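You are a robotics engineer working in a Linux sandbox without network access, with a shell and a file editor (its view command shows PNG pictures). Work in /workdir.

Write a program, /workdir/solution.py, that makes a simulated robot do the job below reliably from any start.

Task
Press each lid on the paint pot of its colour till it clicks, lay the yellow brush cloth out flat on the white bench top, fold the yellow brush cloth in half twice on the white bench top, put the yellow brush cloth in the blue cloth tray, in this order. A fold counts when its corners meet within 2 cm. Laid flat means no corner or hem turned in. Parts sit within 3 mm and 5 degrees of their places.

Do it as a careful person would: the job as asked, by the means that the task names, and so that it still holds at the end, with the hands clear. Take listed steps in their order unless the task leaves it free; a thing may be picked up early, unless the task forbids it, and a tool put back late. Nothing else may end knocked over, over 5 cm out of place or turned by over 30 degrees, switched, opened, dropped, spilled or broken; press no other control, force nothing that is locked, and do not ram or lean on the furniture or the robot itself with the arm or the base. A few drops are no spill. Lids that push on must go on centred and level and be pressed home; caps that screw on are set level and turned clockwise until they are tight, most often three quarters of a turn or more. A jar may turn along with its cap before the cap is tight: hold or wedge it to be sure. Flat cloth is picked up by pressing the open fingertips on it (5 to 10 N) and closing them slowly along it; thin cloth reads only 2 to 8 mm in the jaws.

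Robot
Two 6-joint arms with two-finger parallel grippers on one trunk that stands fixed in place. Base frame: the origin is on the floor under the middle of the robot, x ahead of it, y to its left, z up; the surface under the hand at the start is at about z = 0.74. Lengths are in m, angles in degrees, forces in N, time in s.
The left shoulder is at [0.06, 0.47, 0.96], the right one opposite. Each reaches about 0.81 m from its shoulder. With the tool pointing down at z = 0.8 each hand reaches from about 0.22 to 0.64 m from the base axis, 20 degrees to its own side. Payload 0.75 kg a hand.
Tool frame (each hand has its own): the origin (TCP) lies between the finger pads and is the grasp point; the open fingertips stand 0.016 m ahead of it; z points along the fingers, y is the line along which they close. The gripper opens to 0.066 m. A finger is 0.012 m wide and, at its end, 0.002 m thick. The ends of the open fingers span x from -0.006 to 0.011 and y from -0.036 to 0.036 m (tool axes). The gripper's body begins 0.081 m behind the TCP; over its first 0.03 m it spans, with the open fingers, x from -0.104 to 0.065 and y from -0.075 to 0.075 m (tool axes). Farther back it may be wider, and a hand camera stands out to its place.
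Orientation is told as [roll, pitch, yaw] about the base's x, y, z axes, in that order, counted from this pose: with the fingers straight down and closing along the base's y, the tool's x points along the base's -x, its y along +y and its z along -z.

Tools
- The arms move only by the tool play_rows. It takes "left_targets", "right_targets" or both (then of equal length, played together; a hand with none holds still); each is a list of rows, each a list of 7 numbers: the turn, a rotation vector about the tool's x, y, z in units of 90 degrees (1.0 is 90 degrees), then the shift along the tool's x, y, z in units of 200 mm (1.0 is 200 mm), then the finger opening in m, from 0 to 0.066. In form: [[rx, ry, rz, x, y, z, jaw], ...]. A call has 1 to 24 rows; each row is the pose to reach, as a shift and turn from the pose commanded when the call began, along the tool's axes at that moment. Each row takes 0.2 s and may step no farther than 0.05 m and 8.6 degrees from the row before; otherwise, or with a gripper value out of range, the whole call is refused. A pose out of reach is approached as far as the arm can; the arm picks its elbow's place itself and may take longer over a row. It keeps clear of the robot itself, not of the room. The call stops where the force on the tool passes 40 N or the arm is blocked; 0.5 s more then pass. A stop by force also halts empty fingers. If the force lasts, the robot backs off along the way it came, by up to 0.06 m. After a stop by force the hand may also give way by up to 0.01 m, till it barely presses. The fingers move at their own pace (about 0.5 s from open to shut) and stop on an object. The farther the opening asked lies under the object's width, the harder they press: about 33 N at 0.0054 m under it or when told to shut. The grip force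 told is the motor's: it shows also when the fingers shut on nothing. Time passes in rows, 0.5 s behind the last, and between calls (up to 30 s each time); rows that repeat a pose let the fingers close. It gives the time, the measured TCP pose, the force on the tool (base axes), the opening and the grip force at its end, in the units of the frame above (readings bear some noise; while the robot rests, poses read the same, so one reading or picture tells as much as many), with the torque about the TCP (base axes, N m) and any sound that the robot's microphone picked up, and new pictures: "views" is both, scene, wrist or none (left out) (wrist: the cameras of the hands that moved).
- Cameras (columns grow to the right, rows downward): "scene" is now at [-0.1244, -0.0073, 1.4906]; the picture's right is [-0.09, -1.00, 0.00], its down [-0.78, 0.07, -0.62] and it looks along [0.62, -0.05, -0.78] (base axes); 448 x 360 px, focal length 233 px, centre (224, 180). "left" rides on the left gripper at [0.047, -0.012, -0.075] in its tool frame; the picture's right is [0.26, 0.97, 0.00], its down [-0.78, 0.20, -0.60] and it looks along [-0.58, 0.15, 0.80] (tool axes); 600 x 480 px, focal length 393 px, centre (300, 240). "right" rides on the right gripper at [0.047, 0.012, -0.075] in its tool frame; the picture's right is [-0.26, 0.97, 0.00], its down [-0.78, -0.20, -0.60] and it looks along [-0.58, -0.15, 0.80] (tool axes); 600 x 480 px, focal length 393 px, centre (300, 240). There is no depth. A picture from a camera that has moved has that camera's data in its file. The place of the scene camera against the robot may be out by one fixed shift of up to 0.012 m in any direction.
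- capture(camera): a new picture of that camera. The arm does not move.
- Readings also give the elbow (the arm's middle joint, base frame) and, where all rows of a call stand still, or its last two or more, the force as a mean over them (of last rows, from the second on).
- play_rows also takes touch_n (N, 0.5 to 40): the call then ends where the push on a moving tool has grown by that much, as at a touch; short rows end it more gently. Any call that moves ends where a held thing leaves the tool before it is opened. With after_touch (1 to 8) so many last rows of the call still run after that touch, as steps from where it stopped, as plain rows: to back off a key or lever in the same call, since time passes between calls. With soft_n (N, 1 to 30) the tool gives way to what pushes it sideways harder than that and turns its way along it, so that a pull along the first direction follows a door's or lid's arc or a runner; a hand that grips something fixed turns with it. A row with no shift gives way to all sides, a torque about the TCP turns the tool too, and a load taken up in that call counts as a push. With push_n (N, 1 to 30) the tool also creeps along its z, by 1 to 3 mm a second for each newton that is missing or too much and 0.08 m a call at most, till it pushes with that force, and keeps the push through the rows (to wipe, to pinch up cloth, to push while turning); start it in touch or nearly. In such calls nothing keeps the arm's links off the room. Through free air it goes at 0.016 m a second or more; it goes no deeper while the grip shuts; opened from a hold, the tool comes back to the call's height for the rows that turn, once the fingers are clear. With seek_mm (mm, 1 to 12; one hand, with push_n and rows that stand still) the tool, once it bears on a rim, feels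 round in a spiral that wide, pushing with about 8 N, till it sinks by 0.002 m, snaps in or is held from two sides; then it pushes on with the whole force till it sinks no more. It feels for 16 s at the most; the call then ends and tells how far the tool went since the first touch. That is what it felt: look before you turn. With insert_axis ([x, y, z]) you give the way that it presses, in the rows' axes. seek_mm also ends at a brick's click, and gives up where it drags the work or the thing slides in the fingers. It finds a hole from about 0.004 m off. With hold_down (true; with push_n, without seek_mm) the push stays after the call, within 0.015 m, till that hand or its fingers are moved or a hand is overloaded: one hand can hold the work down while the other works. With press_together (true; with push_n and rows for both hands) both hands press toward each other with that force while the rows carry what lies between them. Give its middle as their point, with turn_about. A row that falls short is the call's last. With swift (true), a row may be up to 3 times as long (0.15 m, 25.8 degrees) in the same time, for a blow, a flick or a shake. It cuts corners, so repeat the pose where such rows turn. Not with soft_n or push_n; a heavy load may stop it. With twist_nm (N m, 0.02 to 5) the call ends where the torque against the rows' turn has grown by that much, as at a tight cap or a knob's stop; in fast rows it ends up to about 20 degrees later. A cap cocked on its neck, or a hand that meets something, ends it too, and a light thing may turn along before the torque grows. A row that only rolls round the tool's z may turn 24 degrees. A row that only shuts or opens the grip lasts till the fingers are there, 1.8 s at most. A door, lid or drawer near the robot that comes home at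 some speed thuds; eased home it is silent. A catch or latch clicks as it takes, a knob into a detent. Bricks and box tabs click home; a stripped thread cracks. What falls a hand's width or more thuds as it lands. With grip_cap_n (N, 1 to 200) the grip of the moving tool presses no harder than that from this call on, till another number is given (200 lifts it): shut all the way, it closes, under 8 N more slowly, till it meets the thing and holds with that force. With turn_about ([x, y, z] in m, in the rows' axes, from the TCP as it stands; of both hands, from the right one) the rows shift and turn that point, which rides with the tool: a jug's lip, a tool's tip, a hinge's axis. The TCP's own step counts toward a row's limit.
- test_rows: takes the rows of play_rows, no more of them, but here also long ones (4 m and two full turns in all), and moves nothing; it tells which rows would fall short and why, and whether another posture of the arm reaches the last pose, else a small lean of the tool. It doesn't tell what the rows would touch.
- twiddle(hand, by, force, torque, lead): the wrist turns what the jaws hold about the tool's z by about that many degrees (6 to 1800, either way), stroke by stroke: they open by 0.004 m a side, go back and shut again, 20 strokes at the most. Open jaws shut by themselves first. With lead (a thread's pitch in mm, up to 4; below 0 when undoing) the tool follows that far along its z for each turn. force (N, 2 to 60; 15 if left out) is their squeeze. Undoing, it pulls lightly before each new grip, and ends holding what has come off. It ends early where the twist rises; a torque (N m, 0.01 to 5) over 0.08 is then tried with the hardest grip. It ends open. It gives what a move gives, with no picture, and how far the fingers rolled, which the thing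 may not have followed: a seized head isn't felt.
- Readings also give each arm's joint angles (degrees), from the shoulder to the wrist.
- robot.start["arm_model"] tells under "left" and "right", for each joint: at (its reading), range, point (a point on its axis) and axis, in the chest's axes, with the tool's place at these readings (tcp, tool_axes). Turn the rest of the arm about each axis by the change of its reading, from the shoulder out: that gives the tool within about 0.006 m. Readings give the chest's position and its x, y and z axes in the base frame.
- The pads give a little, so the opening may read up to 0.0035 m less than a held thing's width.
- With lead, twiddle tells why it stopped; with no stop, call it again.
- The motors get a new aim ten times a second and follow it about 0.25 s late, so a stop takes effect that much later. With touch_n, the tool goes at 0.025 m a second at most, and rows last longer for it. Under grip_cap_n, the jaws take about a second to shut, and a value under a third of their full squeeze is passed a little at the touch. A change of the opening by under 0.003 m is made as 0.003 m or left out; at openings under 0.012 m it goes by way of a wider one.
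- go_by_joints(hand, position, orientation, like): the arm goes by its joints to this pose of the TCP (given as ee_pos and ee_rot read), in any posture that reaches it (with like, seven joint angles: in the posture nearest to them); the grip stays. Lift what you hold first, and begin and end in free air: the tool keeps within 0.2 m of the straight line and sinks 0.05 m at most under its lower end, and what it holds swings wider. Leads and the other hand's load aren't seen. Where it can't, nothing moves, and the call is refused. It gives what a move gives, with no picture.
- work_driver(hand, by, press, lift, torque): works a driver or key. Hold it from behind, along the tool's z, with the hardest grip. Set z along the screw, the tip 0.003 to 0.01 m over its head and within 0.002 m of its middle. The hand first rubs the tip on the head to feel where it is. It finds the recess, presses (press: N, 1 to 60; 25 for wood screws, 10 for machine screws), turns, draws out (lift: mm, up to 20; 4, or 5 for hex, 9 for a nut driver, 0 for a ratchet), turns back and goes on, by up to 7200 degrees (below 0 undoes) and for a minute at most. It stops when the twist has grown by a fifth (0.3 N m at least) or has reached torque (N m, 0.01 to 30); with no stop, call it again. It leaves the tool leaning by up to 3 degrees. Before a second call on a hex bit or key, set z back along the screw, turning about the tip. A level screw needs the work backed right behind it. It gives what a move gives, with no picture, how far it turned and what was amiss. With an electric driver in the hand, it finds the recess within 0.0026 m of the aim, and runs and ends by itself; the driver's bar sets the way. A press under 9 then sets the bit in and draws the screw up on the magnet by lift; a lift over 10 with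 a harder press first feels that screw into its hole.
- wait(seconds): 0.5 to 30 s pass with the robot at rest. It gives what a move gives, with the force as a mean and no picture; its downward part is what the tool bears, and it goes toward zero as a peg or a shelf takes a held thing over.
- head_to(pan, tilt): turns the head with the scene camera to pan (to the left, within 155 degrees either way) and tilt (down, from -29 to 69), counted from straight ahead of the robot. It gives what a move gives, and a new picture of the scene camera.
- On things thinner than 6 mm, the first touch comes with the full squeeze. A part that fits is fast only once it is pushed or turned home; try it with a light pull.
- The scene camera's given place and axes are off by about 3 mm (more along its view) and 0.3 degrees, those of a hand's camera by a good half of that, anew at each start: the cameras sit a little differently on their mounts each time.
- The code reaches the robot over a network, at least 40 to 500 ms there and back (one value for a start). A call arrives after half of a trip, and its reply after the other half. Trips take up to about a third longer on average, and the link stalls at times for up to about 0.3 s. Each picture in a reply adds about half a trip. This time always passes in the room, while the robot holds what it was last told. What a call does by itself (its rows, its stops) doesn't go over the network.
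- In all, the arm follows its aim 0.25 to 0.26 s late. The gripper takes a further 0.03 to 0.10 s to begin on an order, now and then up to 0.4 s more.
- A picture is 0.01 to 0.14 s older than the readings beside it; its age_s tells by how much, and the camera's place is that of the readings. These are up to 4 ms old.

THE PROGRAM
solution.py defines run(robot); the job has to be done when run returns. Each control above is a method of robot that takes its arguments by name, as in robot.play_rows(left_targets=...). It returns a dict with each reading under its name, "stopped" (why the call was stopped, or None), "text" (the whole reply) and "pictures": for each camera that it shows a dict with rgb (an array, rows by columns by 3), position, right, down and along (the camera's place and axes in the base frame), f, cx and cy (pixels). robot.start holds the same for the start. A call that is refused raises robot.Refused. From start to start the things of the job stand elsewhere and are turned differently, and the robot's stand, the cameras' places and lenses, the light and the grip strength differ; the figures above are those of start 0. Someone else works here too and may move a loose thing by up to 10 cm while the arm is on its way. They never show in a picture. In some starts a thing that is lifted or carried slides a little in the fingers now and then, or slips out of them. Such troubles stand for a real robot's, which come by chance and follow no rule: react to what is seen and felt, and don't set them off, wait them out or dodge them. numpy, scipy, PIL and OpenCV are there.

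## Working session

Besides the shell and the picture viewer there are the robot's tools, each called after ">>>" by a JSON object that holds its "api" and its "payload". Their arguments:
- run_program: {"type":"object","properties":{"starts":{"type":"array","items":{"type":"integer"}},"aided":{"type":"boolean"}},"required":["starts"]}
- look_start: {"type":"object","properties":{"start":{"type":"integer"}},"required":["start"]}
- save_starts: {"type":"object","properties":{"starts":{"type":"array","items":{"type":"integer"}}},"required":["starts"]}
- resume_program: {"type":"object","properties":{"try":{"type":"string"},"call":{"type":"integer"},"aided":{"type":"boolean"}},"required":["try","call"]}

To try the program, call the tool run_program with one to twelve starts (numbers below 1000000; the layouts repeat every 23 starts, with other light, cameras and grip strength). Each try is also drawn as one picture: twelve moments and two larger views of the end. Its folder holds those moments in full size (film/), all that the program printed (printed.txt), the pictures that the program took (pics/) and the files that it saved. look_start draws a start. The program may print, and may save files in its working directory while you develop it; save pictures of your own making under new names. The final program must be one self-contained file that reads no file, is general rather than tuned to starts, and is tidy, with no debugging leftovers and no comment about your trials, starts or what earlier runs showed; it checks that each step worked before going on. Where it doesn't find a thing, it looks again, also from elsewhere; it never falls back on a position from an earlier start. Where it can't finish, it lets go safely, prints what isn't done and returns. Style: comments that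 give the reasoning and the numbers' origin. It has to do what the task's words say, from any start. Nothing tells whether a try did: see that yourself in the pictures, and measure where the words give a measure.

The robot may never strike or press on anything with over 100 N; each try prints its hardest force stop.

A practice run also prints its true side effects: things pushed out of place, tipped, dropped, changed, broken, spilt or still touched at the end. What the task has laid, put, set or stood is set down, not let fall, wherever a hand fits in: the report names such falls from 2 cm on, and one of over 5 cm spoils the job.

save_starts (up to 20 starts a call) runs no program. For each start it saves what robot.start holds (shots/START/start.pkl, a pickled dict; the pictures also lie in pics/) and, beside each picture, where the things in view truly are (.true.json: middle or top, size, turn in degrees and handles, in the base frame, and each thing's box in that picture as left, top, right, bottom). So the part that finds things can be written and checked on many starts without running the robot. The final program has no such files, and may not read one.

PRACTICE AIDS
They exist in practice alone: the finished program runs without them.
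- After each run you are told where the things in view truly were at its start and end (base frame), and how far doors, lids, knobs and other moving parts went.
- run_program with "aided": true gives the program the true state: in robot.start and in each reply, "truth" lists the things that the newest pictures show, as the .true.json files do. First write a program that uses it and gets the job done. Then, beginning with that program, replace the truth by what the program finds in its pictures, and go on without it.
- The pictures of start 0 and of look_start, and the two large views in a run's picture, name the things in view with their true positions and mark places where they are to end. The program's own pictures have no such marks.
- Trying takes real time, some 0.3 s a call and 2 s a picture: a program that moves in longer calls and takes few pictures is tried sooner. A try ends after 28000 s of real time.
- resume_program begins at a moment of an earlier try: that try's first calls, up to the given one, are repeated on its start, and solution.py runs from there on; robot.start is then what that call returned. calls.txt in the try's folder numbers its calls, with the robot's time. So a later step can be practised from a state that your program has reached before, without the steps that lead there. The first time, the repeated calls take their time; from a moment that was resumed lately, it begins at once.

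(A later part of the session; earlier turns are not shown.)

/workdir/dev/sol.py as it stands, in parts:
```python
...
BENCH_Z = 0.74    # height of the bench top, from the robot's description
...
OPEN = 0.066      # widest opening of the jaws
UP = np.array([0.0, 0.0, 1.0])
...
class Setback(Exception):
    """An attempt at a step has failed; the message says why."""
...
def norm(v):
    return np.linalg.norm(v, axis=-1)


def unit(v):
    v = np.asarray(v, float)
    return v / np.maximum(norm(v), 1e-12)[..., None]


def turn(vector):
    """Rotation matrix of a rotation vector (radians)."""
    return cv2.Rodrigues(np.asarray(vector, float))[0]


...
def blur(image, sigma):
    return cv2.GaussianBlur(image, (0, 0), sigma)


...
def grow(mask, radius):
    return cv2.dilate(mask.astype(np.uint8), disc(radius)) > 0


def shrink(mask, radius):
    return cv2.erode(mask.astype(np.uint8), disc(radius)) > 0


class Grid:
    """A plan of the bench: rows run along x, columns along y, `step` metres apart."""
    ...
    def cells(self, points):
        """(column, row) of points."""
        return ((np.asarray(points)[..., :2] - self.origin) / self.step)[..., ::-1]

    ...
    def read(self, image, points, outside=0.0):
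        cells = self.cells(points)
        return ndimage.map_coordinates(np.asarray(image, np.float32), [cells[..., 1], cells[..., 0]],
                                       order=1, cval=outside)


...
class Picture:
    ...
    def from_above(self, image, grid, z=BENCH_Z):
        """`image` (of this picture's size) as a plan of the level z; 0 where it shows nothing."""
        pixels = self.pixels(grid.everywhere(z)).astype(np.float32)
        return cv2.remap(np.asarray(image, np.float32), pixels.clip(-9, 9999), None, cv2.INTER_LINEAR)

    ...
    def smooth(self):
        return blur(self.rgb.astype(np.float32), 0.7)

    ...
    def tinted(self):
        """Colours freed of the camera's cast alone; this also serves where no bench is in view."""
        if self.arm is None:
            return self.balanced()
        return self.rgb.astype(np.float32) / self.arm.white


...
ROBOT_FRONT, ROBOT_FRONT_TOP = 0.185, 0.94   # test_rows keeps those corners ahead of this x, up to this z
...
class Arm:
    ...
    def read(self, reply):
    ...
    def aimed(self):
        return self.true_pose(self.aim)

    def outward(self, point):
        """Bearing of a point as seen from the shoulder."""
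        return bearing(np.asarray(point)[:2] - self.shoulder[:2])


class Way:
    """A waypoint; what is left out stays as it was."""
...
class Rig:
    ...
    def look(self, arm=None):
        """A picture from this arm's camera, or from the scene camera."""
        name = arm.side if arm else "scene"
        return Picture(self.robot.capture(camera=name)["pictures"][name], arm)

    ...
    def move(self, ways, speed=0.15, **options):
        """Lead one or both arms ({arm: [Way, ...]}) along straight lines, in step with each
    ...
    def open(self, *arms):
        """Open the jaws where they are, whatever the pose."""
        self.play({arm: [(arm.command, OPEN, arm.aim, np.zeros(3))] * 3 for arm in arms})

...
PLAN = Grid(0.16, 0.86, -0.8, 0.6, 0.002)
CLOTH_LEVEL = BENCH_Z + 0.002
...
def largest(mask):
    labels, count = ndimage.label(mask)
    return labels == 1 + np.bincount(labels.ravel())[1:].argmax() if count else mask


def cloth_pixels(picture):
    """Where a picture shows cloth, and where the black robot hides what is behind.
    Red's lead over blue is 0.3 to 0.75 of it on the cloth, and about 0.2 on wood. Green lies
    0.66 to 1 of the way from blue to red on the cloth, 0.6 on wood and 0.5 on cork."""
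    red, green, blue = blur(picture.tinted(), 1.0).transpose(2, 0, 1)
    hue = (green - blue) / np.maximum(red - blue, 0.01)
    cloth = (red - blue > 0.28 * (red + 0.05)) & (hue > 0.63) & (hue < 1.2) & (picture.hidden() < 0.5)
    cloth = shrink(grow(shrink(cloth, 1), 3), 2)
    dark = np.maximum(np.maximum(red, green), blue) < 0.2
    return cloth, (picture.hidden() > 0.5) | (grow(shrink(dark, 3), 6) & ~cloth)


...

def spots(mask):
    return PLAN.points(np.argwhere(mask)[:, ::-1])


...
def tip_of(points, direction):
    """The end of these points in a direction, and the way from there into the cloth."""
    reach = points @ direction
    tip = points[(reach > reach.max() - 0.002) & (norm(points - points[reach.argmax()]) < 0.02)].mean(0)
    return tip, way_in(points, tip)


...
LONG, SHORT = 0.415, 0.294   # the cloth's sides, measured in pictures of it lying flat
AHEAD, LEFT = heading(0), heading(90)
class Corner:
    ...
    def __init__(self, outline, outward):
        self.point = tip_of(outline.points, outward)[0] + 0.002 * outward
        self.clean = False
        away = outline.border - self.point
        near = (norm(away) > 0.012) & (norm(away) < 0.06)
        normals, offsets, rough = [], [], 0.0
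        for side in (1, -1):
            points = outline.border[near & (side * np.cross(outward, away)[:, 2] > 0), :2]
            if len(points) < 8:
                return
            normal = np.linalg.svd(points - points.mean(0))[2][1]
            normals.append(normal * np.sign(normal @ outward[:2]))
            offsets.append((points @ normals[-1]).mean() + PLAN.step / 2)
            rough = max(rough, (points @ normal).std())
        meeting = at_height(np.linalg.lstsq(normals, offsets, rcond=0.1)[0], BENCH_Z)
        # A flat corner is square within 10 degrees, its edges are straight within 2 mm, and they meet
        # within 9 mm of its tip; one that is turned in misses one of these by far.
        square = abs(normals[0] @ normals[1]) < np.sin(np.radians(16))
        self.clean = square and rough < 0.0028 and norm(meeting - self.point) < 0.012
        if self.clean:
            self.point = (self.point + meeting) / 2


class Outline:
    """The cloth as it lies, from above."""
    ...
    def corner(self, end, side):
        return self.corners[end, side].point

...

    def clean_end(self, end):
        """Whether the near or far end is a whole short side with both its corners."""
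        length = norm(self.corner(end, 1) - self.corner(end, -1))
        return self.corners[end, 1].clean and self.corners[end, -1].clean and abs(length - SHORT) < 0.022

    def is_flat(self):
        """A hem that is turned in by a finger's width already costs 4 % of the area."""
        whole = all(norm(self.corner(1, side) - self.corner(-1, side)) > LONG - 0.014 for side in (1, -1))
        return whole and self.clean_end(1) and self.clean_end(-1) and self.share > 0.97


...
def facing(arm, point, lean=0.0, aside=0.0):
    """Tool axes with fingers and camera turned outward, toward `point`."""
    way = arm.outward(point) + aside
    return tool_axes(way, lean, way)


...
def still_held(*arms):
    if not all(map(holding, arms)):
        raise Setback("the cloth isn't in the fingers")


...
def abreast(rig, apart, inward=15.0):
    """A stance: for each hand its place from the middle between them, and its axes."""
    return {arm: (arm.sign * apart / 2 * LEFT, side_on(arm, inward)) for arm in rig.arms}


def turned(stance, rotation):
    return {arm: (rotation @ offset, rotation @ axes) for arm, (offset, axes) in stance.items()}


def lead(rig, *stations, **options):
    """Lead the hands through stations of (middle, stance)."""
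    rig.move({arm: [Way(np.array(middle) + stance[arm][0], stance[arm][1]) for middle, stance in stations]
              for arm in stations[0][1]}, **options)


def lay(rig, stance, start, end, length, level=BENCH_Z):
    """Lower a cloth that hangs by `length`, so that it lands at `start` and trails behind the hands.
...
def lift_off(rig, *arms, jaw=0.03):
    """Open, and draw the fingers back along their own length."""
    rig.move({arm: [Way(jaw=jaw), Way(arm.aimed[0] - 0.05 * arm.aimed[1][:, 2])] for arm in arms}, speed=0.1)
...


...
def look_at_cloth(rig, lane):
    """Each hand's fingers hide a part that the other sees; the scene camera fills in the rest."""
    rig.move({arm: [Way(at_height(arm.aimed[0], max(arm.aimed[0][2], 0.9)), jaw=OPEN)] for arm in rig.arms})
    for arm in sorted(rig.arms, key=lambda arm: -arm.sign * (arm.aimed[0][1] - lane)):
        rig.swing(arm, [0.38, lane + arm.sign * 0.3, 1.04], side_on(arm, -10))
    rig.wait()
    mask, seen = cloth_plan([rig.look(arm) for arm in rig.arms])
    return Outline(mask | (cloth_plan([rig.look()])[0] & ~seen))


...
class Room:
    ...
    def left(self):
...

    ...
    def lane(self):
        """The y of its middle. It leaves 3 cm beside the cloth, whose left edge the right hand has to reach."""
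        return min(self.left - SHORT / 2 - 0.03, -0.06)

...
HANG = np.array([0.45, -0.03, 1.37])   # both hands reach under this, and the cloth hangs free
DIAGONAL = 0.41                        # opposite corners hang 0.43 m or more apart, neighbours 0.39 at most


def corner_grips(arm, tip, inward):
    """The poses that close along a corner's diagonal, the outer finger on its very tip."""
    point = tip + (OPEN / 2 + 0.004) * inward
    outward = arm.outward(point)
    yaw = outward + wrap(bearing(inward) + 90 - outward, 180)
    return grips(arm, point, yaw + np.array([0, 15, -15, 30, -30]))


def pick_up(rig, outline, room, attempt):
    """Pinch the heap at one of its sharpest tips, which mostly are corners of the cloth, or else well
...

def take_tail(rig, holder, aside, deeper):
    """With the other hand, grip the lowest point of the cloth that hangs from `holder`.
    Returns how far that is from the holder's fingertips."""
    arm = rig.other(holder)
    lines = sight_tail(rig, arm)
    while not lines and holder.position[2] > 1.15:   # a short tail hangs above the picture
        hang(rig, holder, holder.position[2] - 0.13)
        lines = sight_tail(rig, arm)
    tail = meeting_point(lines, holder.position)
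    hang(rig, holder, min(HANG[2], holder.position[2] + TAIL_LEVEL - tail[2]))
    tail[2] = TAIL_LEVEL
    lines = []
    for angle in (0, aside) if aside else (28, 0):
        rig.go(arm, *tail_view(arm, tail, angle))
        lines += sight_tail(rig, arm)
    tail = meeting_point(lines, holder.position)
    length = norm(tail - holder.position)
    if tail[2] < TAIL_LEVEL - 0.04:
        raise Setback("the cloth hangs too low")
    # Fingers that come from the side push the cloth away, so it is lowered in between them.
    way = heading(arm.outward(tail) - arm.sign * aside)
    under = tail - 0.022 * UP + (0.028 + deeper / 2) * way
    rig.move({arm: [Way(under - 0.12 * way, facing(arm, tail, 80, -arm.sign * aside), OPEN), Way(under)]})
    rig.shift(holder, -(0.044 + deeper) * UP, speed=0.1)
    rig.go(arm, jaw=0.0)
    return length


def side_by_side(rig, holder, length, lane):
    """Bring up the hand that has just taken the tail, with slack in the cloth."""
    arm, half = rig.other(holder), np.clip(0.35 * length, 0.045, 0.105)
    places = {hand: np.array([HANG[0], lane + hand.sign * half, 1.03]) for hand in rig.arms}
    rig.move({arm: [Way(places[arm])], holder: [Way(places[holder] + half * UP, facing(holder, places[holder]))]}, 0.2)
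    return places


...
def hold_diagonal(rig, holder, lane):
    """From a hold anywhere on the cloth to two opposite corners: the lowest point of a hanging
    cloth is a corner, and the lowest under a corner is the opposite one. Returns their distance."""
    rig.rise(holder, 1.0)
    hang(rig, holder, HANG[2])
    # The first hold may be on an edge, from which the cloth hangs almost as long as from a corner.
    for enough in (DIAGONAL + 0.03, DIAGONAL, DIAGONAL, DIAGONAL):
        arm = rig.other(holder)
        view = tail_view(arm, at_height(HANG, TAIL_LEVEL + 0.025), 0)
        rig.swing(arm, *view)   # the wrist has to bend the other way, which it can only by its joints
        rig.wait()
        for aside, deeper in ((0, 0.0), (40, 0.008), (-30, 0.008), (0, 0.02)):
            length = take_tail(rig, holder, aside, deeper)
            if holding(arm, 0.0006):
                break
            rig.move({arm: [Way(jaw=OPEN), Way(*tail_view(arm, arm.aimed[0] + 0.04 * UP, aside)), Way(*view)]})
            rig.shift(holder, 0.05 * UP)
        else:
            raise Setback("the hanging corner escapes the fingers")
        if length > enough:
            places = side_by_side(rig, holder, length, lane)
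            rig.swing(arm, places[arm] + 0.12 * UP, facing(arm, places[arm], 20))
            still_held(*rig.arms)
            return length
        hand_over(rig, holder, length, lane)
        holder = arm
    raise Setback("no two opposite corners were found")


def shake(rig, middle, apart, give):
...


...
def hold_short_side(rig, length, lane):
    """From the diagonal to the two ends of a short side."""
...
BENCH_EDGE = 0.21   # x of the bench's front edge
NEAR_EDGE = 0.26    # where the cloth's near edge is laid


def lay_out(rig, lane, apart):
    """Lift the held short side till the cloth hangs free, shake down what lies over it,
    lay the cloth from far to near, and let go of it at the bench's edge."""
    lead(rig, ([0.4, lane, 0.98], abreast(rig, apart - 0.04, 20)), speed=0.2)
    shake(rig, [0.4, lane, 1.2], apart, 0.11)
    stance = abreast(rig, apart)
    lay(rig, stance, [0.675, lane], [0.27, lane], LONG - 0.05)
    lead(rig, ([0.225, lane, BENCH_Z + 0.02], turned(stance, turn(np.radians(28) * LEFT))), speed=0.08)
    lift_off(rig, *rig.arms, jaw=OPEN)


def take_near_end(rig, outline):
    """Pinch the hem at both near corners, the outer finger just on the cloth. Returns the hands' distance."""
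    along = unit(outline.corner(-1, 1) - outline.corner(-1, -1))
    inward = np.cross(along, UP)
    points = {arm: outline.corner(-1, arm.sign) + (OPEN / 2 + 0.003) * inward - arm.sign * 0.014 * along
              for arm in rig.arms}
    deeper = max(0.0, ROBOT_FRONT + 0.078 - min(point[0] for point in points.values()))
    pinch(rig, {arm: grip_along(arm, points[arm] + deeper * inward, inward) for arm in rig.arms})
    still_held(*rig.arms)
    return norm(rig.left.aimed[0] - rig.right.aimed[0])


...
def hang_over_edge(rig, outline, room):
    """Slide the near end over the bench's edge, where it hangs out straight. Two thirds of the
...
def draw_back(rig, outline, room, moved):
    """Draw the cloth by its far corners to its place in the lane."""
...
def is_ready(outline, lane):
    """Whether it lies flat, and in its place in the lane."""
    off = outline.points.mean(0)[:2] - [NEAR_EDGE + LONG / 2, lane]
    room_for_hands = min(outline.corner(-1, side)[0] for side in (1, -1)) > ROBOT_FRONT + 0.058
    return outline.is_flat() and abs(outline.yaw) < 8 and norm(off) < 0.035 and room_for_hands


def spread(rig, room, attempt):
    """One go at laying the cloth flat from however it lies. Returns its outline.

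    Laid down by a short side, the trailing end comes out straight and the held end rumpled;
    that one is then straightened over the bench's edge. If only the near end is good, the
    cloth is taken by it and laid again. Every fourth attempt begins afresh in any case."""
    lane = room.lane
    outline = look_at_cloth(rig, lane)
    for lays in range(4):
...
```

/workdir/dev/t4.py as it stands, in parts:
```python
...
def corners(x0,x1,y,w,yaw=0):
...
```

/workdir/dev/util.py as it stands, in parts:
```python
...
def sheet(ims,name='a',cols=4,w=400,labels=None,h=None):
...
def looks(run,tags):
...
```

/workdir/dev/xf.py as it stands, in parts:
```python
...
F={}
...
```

View /workdir/dev/a.png

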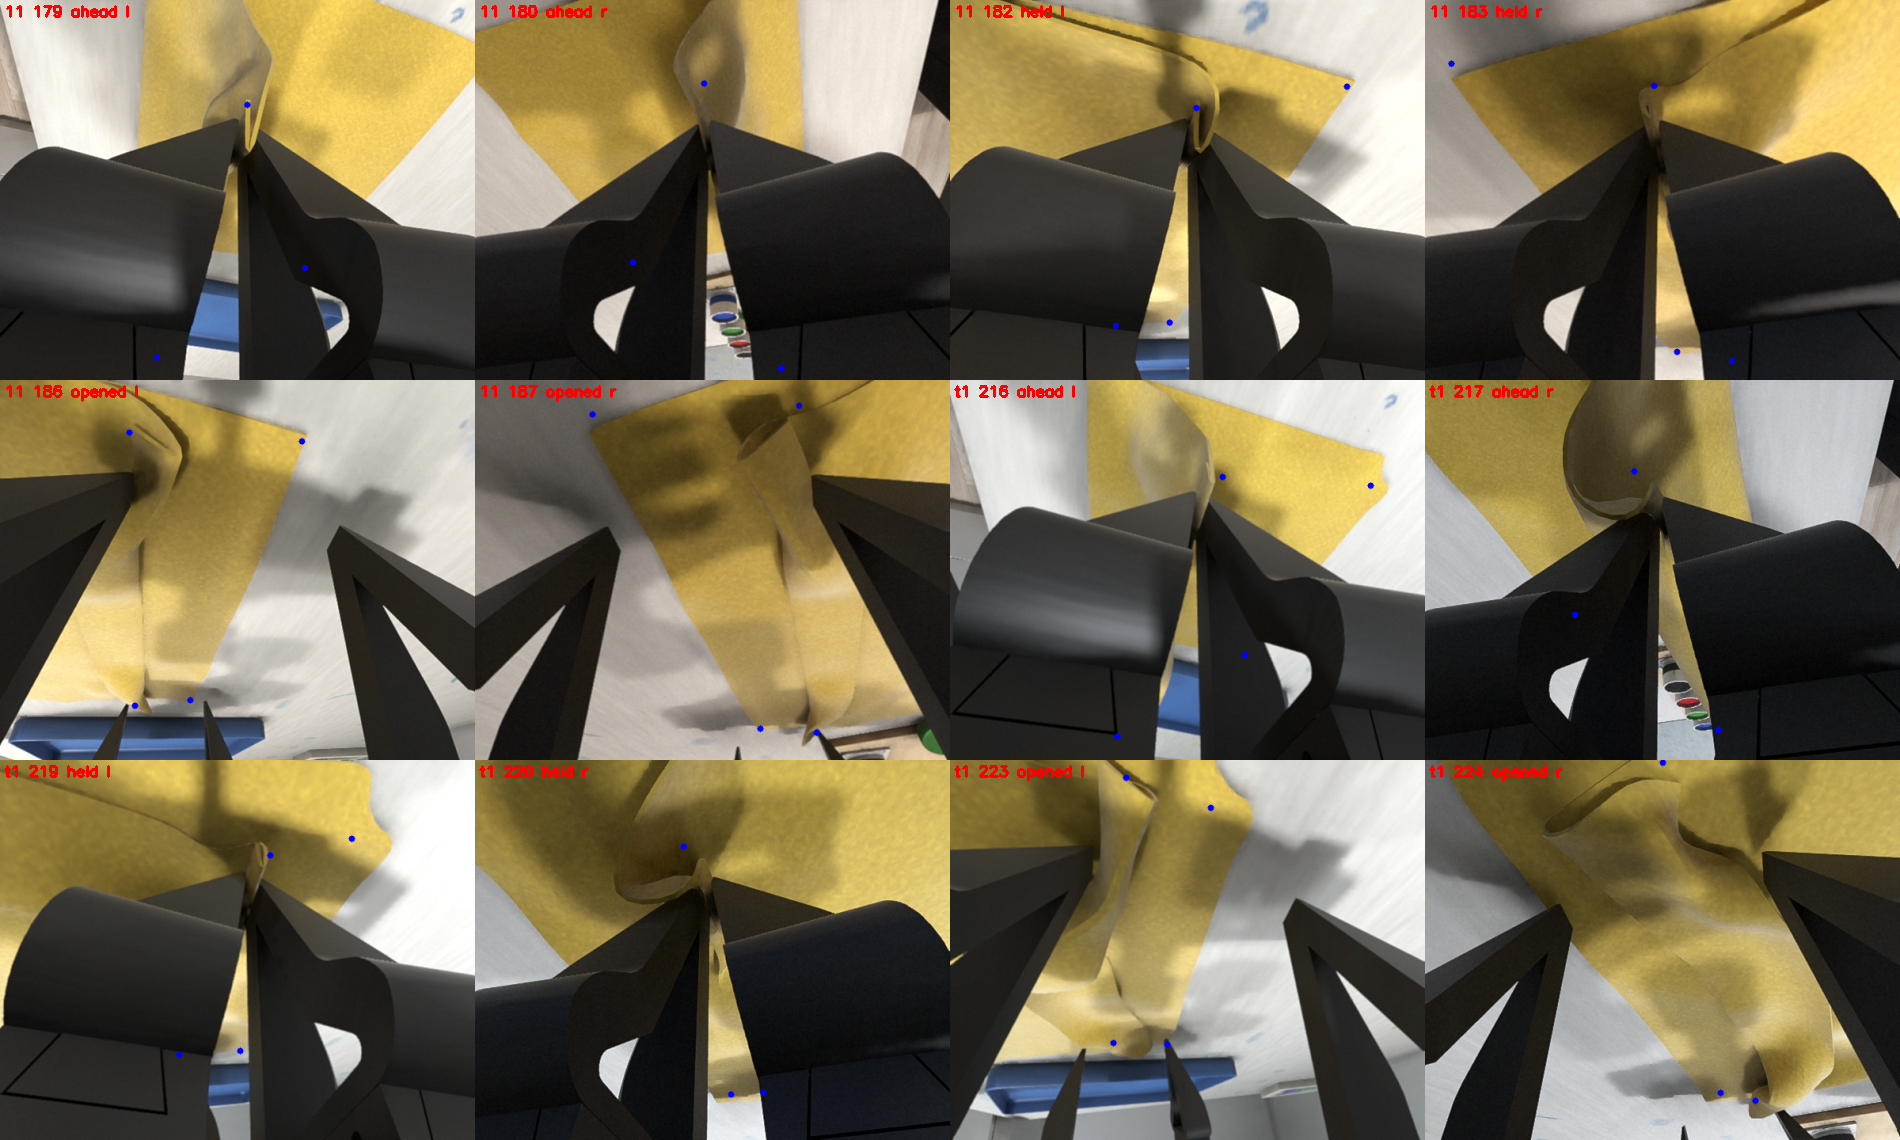

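```bash
cd /workdir && cp -r src dev/src_ctx11 && python3 - <<'E'
import re
p='src/50_see.py'; s=open(p).read()
old=s[s.index('def cloth_pixels'):s.index('def spots')]
new='''def cloth_pixels(picture, lead=0.28):
    """Where a picture shows cloth, and where the black robot hides what is behind.
    Red's lead over blue is 0.3 to 0.75 of it on the cloth, and about 0.2 on wood. Green lies
    0.66 to 1 of the way from blue to red on the cloth, 0.6 on wood and 0.5 on cork; it may
    pass red where that is overexposed."""
    red, green, blue = blur(picture.tinted(), 1.0).transpose(2, 0, 1)
    hue = (green - blue) / np.maximum(red - blue, 0.01)
    yellow = (hue > 0.63) & ((hue < 1.2) | (picture.smooth()[..., 0] > 245))
    cloth = (np.maximum(red, green) - blue > lead * (red + 0.05)) & yellow & (picture.hidden() < 0.5)
    cloth = shrink(grow(shrink(cloth, 1), 3), 2)
    dark = np.maximum(np.maximum(red, green), blue) < 0.2
    return cloth, (picture.hidden() > 0.5) | (grow(shrink(dark, 3), 6) & ~cloth)


def cloth_plan(pictures, level=CLOTH_LEVEL, lead=0.28):
    """On the plan: where all the pictures that see a place show cloth, and what they see."""
    cloth, seen = np.ones(PLAN.shape, bool), np.zeros(PLAN.shape, bool)
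    for picture in pictures:
        yellow, hidden = cloth_pixels(picture, lead)
        shows = picture.from_above(~hidden, PLAN, level) > 0.99
        cloth &= ~shows | (picture.from_above(yellow, PLAN, level) > 0.5)
        seen |= shows
    return cloth & seen, seen


def joint_plan(pictures, scene):
    """The hands' pictures give the outline, and the coarser scene picture fills in what they don't see.
    A slope of the cloth that a hand sees at a grazing angle is bleached; it counts if the scene shows it."""
    (cloth, seen), rough = cloth_plan(pictures), cloth_plan([scene])[0]
    pale = grow(shrink(cloth_plan(pictures, lead=0.1)[0] & ~cloth, 1), 2)
    return cloth | (rough & ~seen) | (pale & grow(rough, 2) & cloth_plan(pictures, lead=0.1)[0])


'''
s=s.replace(old,new); open(p,'w').write(s)
p='src/55_hold.py'; s=open(p).read()
s=s.replace('''    mask, seen = cloth_plan([rig.look(arm) for arm in rig.arms])
    return Outline(mask | (cloth_plan([rig.look()])[0] & ~seen))''','''    return Outline(joint_plan([rig.look(arm) for arm in rig.arms], rig.look()))''')
open(p,'w').write(s)
E
cat src/*.py > dev/sol.py; cd dev; cat > t7.py <<'E'
from util import *
import sys,os
for run in sorted(os.path.basename(p) for p in glob.glob('/workdir/runs/02[78]_start*')):
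    try: L=looks(run,'spread.*')
    except Exception as e: continue
    for l in L:
        t=l[2].truth.get('yellow brush cloth')
        if not t or t['lies_open']<.95: continue
        o=np.array(t['own_corners']); d=np.array([norm(o[i]-o[j]) for i,j in((0,1),(1,2),(2,3),(3,0))]); short=max(abs(d-[.415,.294,.415,.294]))
        if o[:,2].min()<.735: continue
        mask,seen=cloth_plan(l[:2]); a=Outline(mask|(cloth_plan([l[2]])[0]&~seen)); b=Outline(joint_plan(l[:2],l[2]))
        f=lambda o:''.join(str(int(c.clean)) for c in o.corners.values())+(' F' if o.is_flat() else ' -')+' %.3f'%o.share
        err=[min(norm((o-c.point)[:,:2])) for c in b.corners.values()]
        print(run[:3],run[9:],l[0].n,'lack %2.0f z %2.0f'%(short*1000,(o[:,2].max()-.74)*1000),f(a),'|',f(b),(b.size*1000).round().astype(int),(np.array(err)*1000).round().astype(int))
E
python3 t7.py
```

```text
027 1 332 lack 17 z 20 1111 F 0.987 | 1111 F 0.992 [421 308] [12  4 26  5]
027 1 579 lack 16 z 11 1111 F 0.991 | 1110 - 0.993 [425 302] [ 5  3 10  4]
027 13 310 lack 10 z  4 1111 F 0.991 | 1111 F 0.994 [425 302] [3 3 3 4]
027 13 571 lack  5 z  3 1111 F 0.989 | 1111 F 0.991 [423 298] [3 5 5 4]
027 19 584 lack 14 z 14 1111 F 0.997 | 1111 F 0.999 [422 309] [ 4  3 19  4]
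027 20 326 lack 20 z 19 1111 F 1.000 | 1111 F 1.002 [433 305] [ 9 16  1  4]
027 7 485 lack  5 z  7 1111 F 0.998 | 1111 F 0.999 [421 304] [0 4 3 2]
028 0 225 lack  9 z  2 1011 - 0.974 | 1111 F 0.982 [424 298] [ 6 10  4  5]
028 0 246 lack  8 z  1 1011 - 0.970 | 1111 F 0.979 [422 298] [6 8 4 3]
028 0 263 lack  8 z  1 1011 - 0.968 | 1111 F 0.980 [424 299] [6 9 4 3]
028 1 184 lack 44 z  1 0001 - 0.940 | 0011 - 0.941 [418 310] [ 7 29 18  5]
028 1 202 lack 20 z  3 1111 F 0.993 | 1111 F 0.996 [427 300] [ 8  3 19 11]
028 11 162 lack  8 z  6 1111 F 0.986 | 1111 F 0.990 [423 301] [4 5 3 6]
028 14 115 lack  8 z  7 1111 F 0.994 | 1111 F 0.995 [426 299] [1 5 8 2]
028 15 199 lack 14 z 12 1111 F 0.991 | 1111 F 0.994 [423 302] [ 3  4 11  8]
028 16 85 lack  7 z  6 1011 - 0.998 | 1111 F 1.000 [436 300] [3 0 2 4]
028 16 103 lack 11 z  6 1011 - 0.991 | 1011 - 0.992 [432 297] [3 1 1 3]
028 16 120 lack 11 z  6 1011 - 0.990 | 1011 - 0.991 [427 297] [2 1 1 5]
028 16 331 lack 17 z 13 1111 F 0.995 | 1111 F 0.996 [429 306] [ 0 11  9  9]
028 2 373 lack 35 z  5 1101 - 0.990 | 1101 - 0.991 [422 302] [ 9  8 28  9]
028 2 411 lack 35 z  5 1101 - 0.987 | 1101 - 0.989 [422 302] [10  9 30  8]
028 2 448 lack 36 z  4 1101 - 0.990 | 1101 - 0.992 [422 304] [ 9  9 28  9]
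028 2 465 lack 36 z  4 1101 - 0.992 | 1101 - 0.993 [421 304] [ 9  9 30  8]
028 22 313 lack  6 z  4 1111 F 0.985 | 1111 F 0.986 [420 303] [6 3 5 7]
028 5 173 lack 42 z  7 0011 - 0.928 | 0011 - 0.929 [410 316] [20 43  8  8]
028 5 191 lack 14 z 12 1111 F 0.992 | 1111 F 0.996 [420 302] [ 7  4 11  7]
028 6 425 lack  3 z  4 1111 F 0.992 | 1111 F 0.994 [421 302] [1 4 2 5]
028 9 285 lack 16 z  4 1011 - 0.973 | 1011 - 0.977 [420 304] [2 2 2 4]
028 9 305 lack  9 z  8 1111 F 0.988 | 1111 F 0.991 [422 303] [2 5 2 6]
```

```bash
cd /workdir/dev && cat > v14.py <<'E'
from util import *
import sys
# run:n:end,side  -> ortho zoom of the corner from left, right, scene
ims=[];lab=[]
for a in sys.argv[1:]:
    run,n,k=a.split(':'); key=tuple(map(int,k.split(',')))
    l=[l for l in looks(run,'.*') if l[0].n==int(n)][0]; b=Outline(joint_plan(l[:2],l[2])); c=b.corner(*key)
    o=np.array(l[2].truth['yellow brush cloth']['own_corners']); G=Grid(c[0]-.06,c[0]+.06,c[1]-.06,c[1]+.06,.0005)
    for p in l:
        if G.read(p.from_above(1-p.hidden(),G,.742),c[None])[0]<.5: continue
        im=np.ascontiguousarray(np.clip(np.dstack([p.from_above(p.rgb[...,k],G,.742) for k in range(3)]),0,255).astype(np.uint8)[::-1,::-1])
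        for q,col,r in [(q,(0,0,255),1) for q in b.border]+[(q,(255,0,0),3) for q in o]:
            cv2.circle(im,tuple((np.array(G.shape[::-1])-1-G.cells(q)).astype(int).tolist()),r,col,-1)
        ims.append(im); lab.append('%s %s %s z%.0f %d'%(run[1:3]+run[9:],n,p.side[0],1000*(o[norm(o-c).argmin(),2]-.74),b.corners[key].clean))
sheet(ims,'a',7,270,lab)
E
python3 v14.py 027_start1:332:1,1 027_start1:332:-1,1 027_start19:584:1,1 028_start1:202:1,1 027_start20:326:-1,-1 028_start16:103:-1,-1 028_start9:285:-1,-1 028_start16:331:-1,-1 028_start5:191:1,1 027_start1:579:1,-1
```

```text
(no output)
```

View /workdir/dev/a.png

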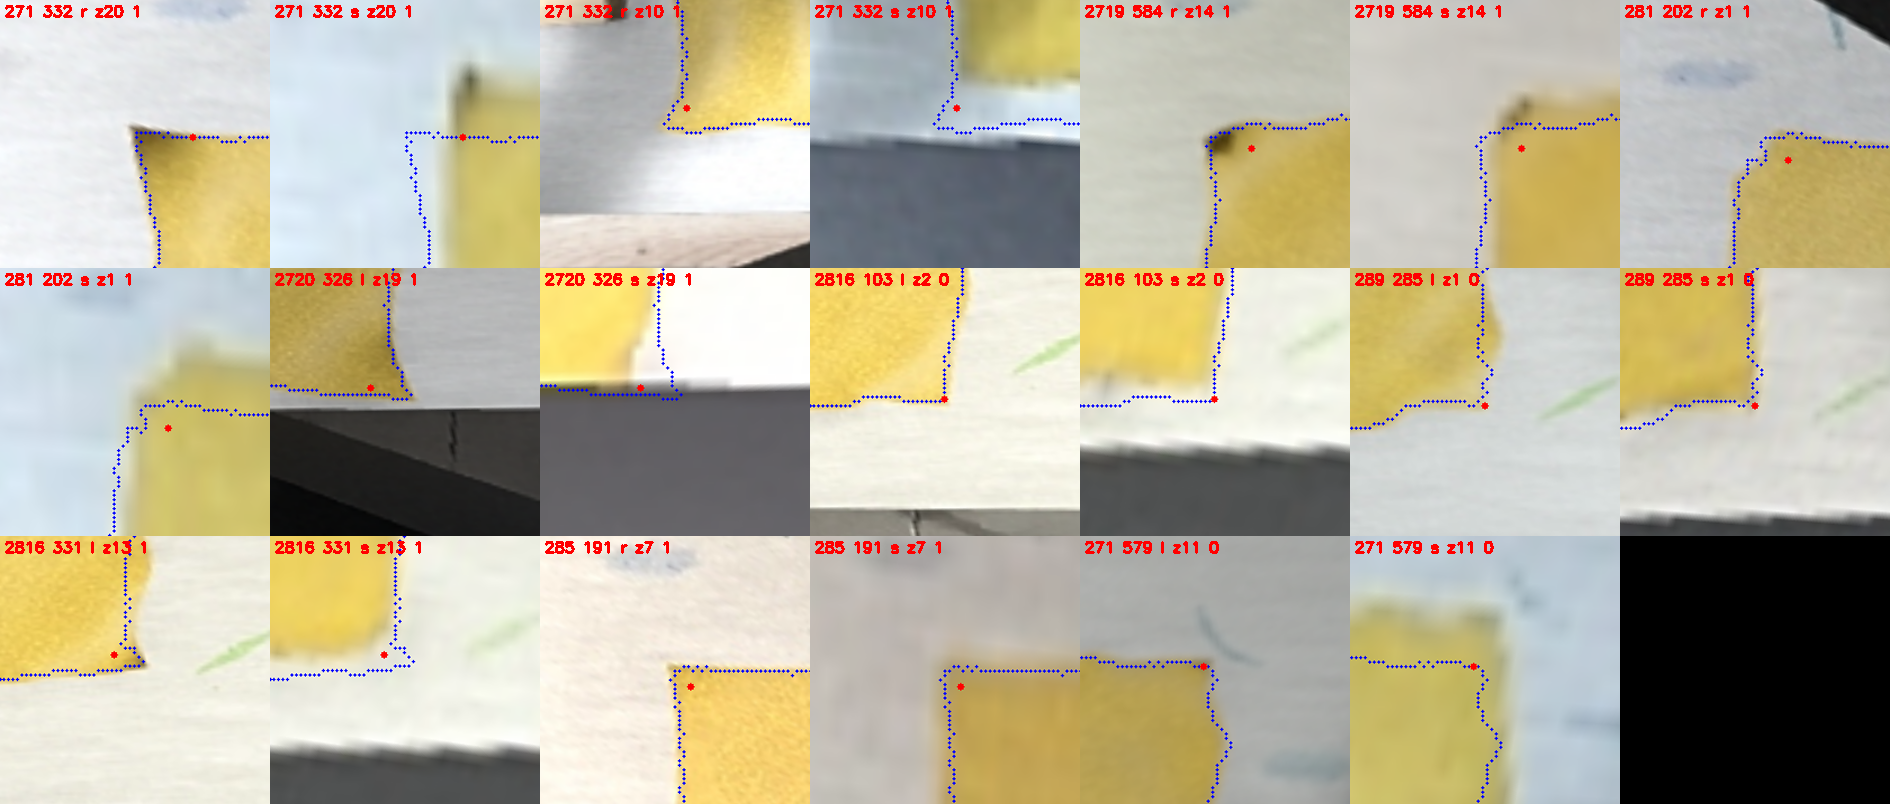

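```bash
cd /workdir && python3 - <<'E'
p='src/50_see.py'; s=open(p).read()
old=s[s.index('def joint_plan'):s.index('def spots')]
new='''def joint_plan(pictures, scene):
    """The hands' pictures give the outline. The coarser scene picture, shifted to agree with them, fills
    in what they don't see, and slopes that are bleached from where they look."""
    (cloth, seen), rough = cloth_plan(pictures), largest(cloth_plan([scene])[0])
    if (cloth & rough).any():
        shift = np.argwhere(largest(cloth)).mean(0) - np.argwhere(rough & seen).mean(0)
        rough = ndimage.shift(rough, shift.clip(-12, 12).round(), order=0)
    pale = cloth_plan(pictures, lead=0.1)[0]
    return cloth | (rough & ~seen) | (pale & grow(shrink(pale & ~cloth, 1), 2) & grow(rough, 2))


'''
s=s.replace(old,new); open(p,'w').write(s)

p='src/60_unfold.py'; s=open(p).read()
s=s.replace('def take_tail(rig, holder, aside, deeper):','def take_tail(rig, holder, aside, within, overlap):')
s=s.replace('''    """With the other hand, grip the lowest point of the cloth that hangs from `holder`.
    Returns how far that is from the holder's fingertips."""''','''    """With the other hand, grip the lowest point of the cloth that hangs from `holder`: `within` behind
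    the fingertips and `overlap` past them. Returns how far that point is from the holder's fingertips."""''')
s=s.replace("under = tail - 0.022 * UP + (0.028 + deeper / 2) * way","under = tail - 0.022 * UP + within * way")
s=s.replace("-(0.044 + deeper) * UP","-(0.022 + overlap) * UP")
s=s.replace('''    rig.move({arm: [Way(places[arm])], holder: [Way(places[holder] + half * UP, facing(holder, places[holder]))]}, 0.2)''','''    rig.move({arm: [Way(places[arm], facing(arm, places[arm], 80))],
              holder: [Way(places[holder] + half * UP, facing(holder, places[holder]))]}, 0.2)''')
s=s.replace('''        for aside, deeper in ((0, 0.0), (40, 0.008), (-30, 0.008), (0, 0.02)):
            length = take_tail(rig, holder, aside, deeper)''','''        for aside, within, overlap in OFFERS:
            length = take_tail(rig, holder, aside, within, overlap)''')
s=s.replace('''def corner_grips(''','''# Ways to offer the jaws to a hanging corner. They grip only over the last 2.5 cm of the fingers.
OFFERS = ((0, 0.016, 0.025), (40, 0.014, 0.033), (0, 0.006, 0.038), (-30, 0.014, 0.033))


def corner_grips(''',1).replace("neighbours 0.39 at most\n\n\n# Ways","neighbours 0.39 at most\n# Ways")
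open(p,'w').write(s)

p='src/70_flat.py'; s=open(p).read()
old=s[s.index('def lay_out'):s.index('def take_near_end')]
new='''def stretch(rig, middle):
    """Draw the hands apart till the cloth between them is taut; the soft wrists then give by
    about 3 mm for each newton. Returns their distance."""
    for apart in np.arange(0.18, SHORT, 0.025):
        lead(rig, (middle, abreast(rig, apart, 25)), speed=0.2)
        span = norm(rig.left.position - rig.right.position)
        if span < apart - 0.008:
            break
    return span + 0.01


def lay_out(rig, lane):
    """Lift the held short side till the cloth hangs free, shake down what lies over it,
    lay the cloth from far to near, and let go of it at the bench's edge."""
    lead(rig, ([0.4, lane, 0.98], abreast(rig, 0.18, 25)), speed=0.2)
    apart = stretch(rig, [0.4, lane, 1.2])
    shake(rig, [0.4, lane, 1.2], apart + 0.01, 0.11)
    stance = abreast(rig, apart)
    lay(rig, stance, [0.675, lane], [0.27, lane], LONG - 0.05)
    lead(rig, ([0.232, lane, BENCH_Z + 0.02], turned(stance, turn(np.radians(28) * LEFT))), speed=0.08)
    lift_off(rig, *rig.arms, jaw=OPEN)


'''
s=s.replace(old,new)
s=s.replace(''' the outer finger just on the cloth. Returns the hands' distance."""''',''' the outer finger just on the cloth."""''')
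s=s.replace('''    still_held(*rig.arms)
    return norm(rig.left.aimed[0] - rig.right.aimed[0])
''','''    still_held(*rig.arms)
''')
s=s.replace("NEAR_EDGE = 0.26    #","NEAR_EDGE = 0.268   #").replace("> ROBOT_FRONT + 0.058","> ROBOT_FRONT + 0.068")
old=s[s.index('def spread'):]
new='''def straighten(rig, outline, room):
    """Hang the rumpled near end over the edge and draw it back; once more if it alone is still at fault."""
    for _ in range(2):
        draw_back(rig, outline, room, hang_over_edge(rig, outline, room))
        outline = look_at_cloth(rig, room.lane)
        if outline.clean_end(-1) or not outline.clean_end(1):
            break
    return outline


def spread(rig, room, attempt):
    """One go at laying the cloth flat from however it lies. Returns its outline.

    Laid down by a short side, the trailing end comes out straight and the held end rumpled; that one is
    then straightened over the bench's edge. A corner that was held twisted leaves a flap along the side;
    for that the cloth is taken by its near end and laid again. Creases that outlast this call for a new start."""
    lane = room.lane
    outline = look_at_cloth(rig, lane)
    if not outline.is_flat() or attempt % 3 == 2:
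        hold_short_side(rig, hold_diagonal(rig, pick_up(rig, outline, room, attempt), lane), lane)
        for relays_left in (1, 0):
            lay_out(rig, lane)
            outline = look_at_cloth(rig, lane)
            if outline.share < 0.5:
                break
            outline = straighten(rig, outline, room)
            if outline.is_flat() or not relays_left or outline.width(-1) < SHORT - 0.04:
                break
            take_near_end(rig, outline)
    for _ in range(2):
        if outline.is_flat() and not is_ready(outline, lane):
            draw_back(rig, outline, room, 0.0)
            outline = look_at_cloth(rig, lane)
    if not is_ready(outline, lane):
        raise Setback("the cloth doesn't lie flat")
    return outline
'''
s=s.replace(old,new); open(p,'w').write(s)

p='src/52_outline.py'; s=open(p).read()
s=s.replace('''    def clean_end(self, end):
        """Whether the near or far end is a whole short side with both its corners."""
        length = norm(self.corner(end, 1) - self.corner(end, -1))
        return self.corners[end, 1].clean and self.corners[end, -1].clean and abs(length - SHORT) < 0.022''','''    def width(self, end):
        return norm(self.corner(end, 1) - self.corner(end, -1))

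    def clean_end(self, end):
        """Whether the near or far end is a whole short side with both its corners."""
        return self.corners[end, 1].clean and self.corners[end, -1].clean and abs(self.width(end) - SHORT) < 0.022''')
s=s.replace("            rough = max(rough, (points @ normal).std())\n","            rough = max(rough, (points @ normal).std())\n")
open(p,'w').write(s)

p='src/57_room.py'; s=open(p).read()
s=s.replace("0.03, -0.06)","0.03, -0.085)"); open(p,'w').write(s)
E
cat src/*.py > dev/sol.py; cd dev; cat > t8.py <<'E'
from util import *
for run,n,key in(('028_start16',103,(-1,-1)),('028_start16',120,(-1,-1)),('028_start9',285,(-1,-1)),('028_start1',202,(1,1)),('028_start2',373,(1,1)),('028_start0',225,(-1,-1))):
    l=[l for l in looks(run,'.*') if l[0].n==n][0]; o=Outline(joint_plan(l[:2],l[2])); outward=unit(key[0]*o.ahead+key[1]*o.across)
    pt=tip_of(o.points,outward)[0]+.002*outward; away=o.border-pt; near=(norm(away)>.012)&(norm(away)<.06); N=[];F=[];R=[]
    for side in(1,-1):
        P=o.border[near&(side*np.cross(outward,away)[:,2]>0),:2]; nn=np.linalg.svd(P-P.mean(0))[2][1]; N.append(nn*np.sign(nn@outward[:2])); F.append((P@N[-1]).mean()+.001); R.append((P@nn).std())
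    print(run,n,o.corners[key].clean,np.degrees(np.arcsin(N[0]@N[1])).round(),np.round(R,4),norm(np.linalg.solve(N,F)-pt[:2]).round(4))
E
python3 t8.py
```

```text
028_start16 103 True 15.0 [0.0012 0.0012] 0.0026
028_start16 120 True 15.0 [0.001  0.0014] 0.006
028_start9 285 True 16.0 [0.0015 0.0014] 0.0094
028_start1 202 False -4.0 [0.0017 0.0008] 0.0139
028_start2 373 False 22.0 [0.0034 0.0024] 0.0107
028_start0 225 True 4.0 [0.0013 0.0013] 0.0056
```

```bash
cd /workdir/dev; cat > t8.py <<'E'
from util import *
import os
rows=[]
for run in sorted(os.path.basename(p) for p in glob.glob('/workdir/runs/02[478]_start*')):
    try: L=looks(run,'.*')
    except Exception as e: continue
    for l in L:
        t=l[2].truth.get('yellow brush cloth')
        if not t or t['lies_open']<.95: continue
        T=np.array(t['own_corners'])
        if T[:,2].min()<.735: continue
        o=Outline(joint_plan(l[:2],l[2]))
        if o.share<.95: continue
        for key in o.corners:
            outward=unit(key[0]*o.ahead+key[1]*o.across)
            pt=tip_of(o.points,outward)[0]+.002*outward; away=o.border-pt; near=(norm(away)>.025)&(norm(away)<.1); N=[];F=[];R=[]
            for side in(1,-1):
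                P=o.border[near&(side*np.cross(outward,away)[:,2]>0),:2]; nn=np.linalg.svd(P-P.mean(0))[2][1]; N.append(nn*np.sign(nn@outward[:2])); F.append((P@N[-1]).mean()+.001); R.append((P@nn).std())
            m=np.linalg.solve(N,F); k=norm(T-pt).argmin(); lack=max(0,.415-norm(T[k]-T[k^1]))+max(0,.294-norm(T[k]-T[3-k]))
            rows.append((round(1000*(m-pt[:2])@outward[:2]),round(np.degrees(np.arcsin(N[0]@N[1]))),round(max(R)*1000,1),'true in',round(1000*(m-T[k,:2])@outward[:2]),'z',round((T[k,2]-.74)*1000),run[1:3]+run[9:],l[0].n,key,int(o.corners[key].clean)))
rows.sort(key=lambda r:-r[0])
for i,r in enumerate(rows):
    if i<16 or abs(r[1])>9 or r[2]>2.4 or r[4]>13 or r[6]>9 or r[0]<-3: print(*r)
print(len(rows))
E
python3 t8.py
```

```text
23 1 1.9 true in 52 z 1 282 465 (1, 1) 0
22 0 1.5 true in 51 z 1 282 373 (1, 1) 0
22 1 2.1 true in 51 z 1 282 448 (1, 1) 0
21 2 2.0 true in 49 z 1 282 411 (1, 1) 0
18 15 3.8 true in 40 z 1 242 199 (-1, -1) 0
12 -3 1.5 true in 27 z 1 281 202 (1, 1) 0
9 -5 1.3 true in 3 z 1 2422 144 (1, 1) 1
9 -8 1.6 true in 12 z 11 271 579 (1, -1) 1
8 -3 1.2 true in 6 z 1 2414 274 (1, 1) 1
8 -3 1.6 true in 2 z 1 2415 106 (1, 1) 1
8 0 1.3 true in 1 z 1 242 234 (-1, -1) 1
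8 4 1.1 true in 7 z 1 271 332 (-1, -1) 1
8 -7 1.6 true in 6 z 2 271 579 (1, 1) 1
8 -3 1.1 true in 1 z 1 280 246 (-1, -1) 1
8 -2 1.0 true in 1 z 1 280 263 (-1, -1) 1
8 -2 1.0 true in 2 z 1 2822 313 (1, 1) 1
5 -4 1.6 true in 19 z 1 2422 115 (-1, -1) 1
5 4 1.1 true in 5 z 12 285 191 (-1, -1) 1
4 5 2.8 true in -5 z 1 281 202 (1, -1) 1
4 0 1.3 true in 11 z 12 2815 199 (1, 1) 1
3 3 1.5 true in 21 z 14 2719 584 (1, 1) 1
2 -9 2.5 true in 7 z 3 242 178 (1, 1) 0
2 0 1.2 true in 9 z 11 2816 331 (1, 1) 1
0 -4 1.7 true in 16 z 15 2414 274 (1, -1) 1
-4 5 0.7 true in -4 z 5 2414 119 (-1, -1) 1
-4 -2 1.5 true in 4 z 8 2414 119 (1, -1) 1
-4 1 1.6 true in 1 z 3 2713 571 (1, 1) 1
-4 8 2.3 true in -3 z 3 2816 103 (1, -1) 1
-4 7 1.1 true in 9 z 13 2816 331 (-1, -1) 1
-5 8 2.2 true in -3 z 3 2720 326 (1, -1) 1
-6 -1 1.9 true in 15 z 20 271 332 (1, 1) 1
-6 6 1.8 true in -3 z 6 2811 162 (1, -1) 1
-7 0 1.7 true in 30 z 24 242 178 (1, -1) 1
-7 -2 1.5 true in 25 z 22 242 234 (1, -1) 1
-8 -2 1.1 true in 25 z 22 242 199 (1, -1) 1
-8 4 1.1 true in 6 z 10 271 332 (-1, 1) 1
-9 3 1.2 true in 6 z 19 2720 326 (-1, -1) 1
144
```

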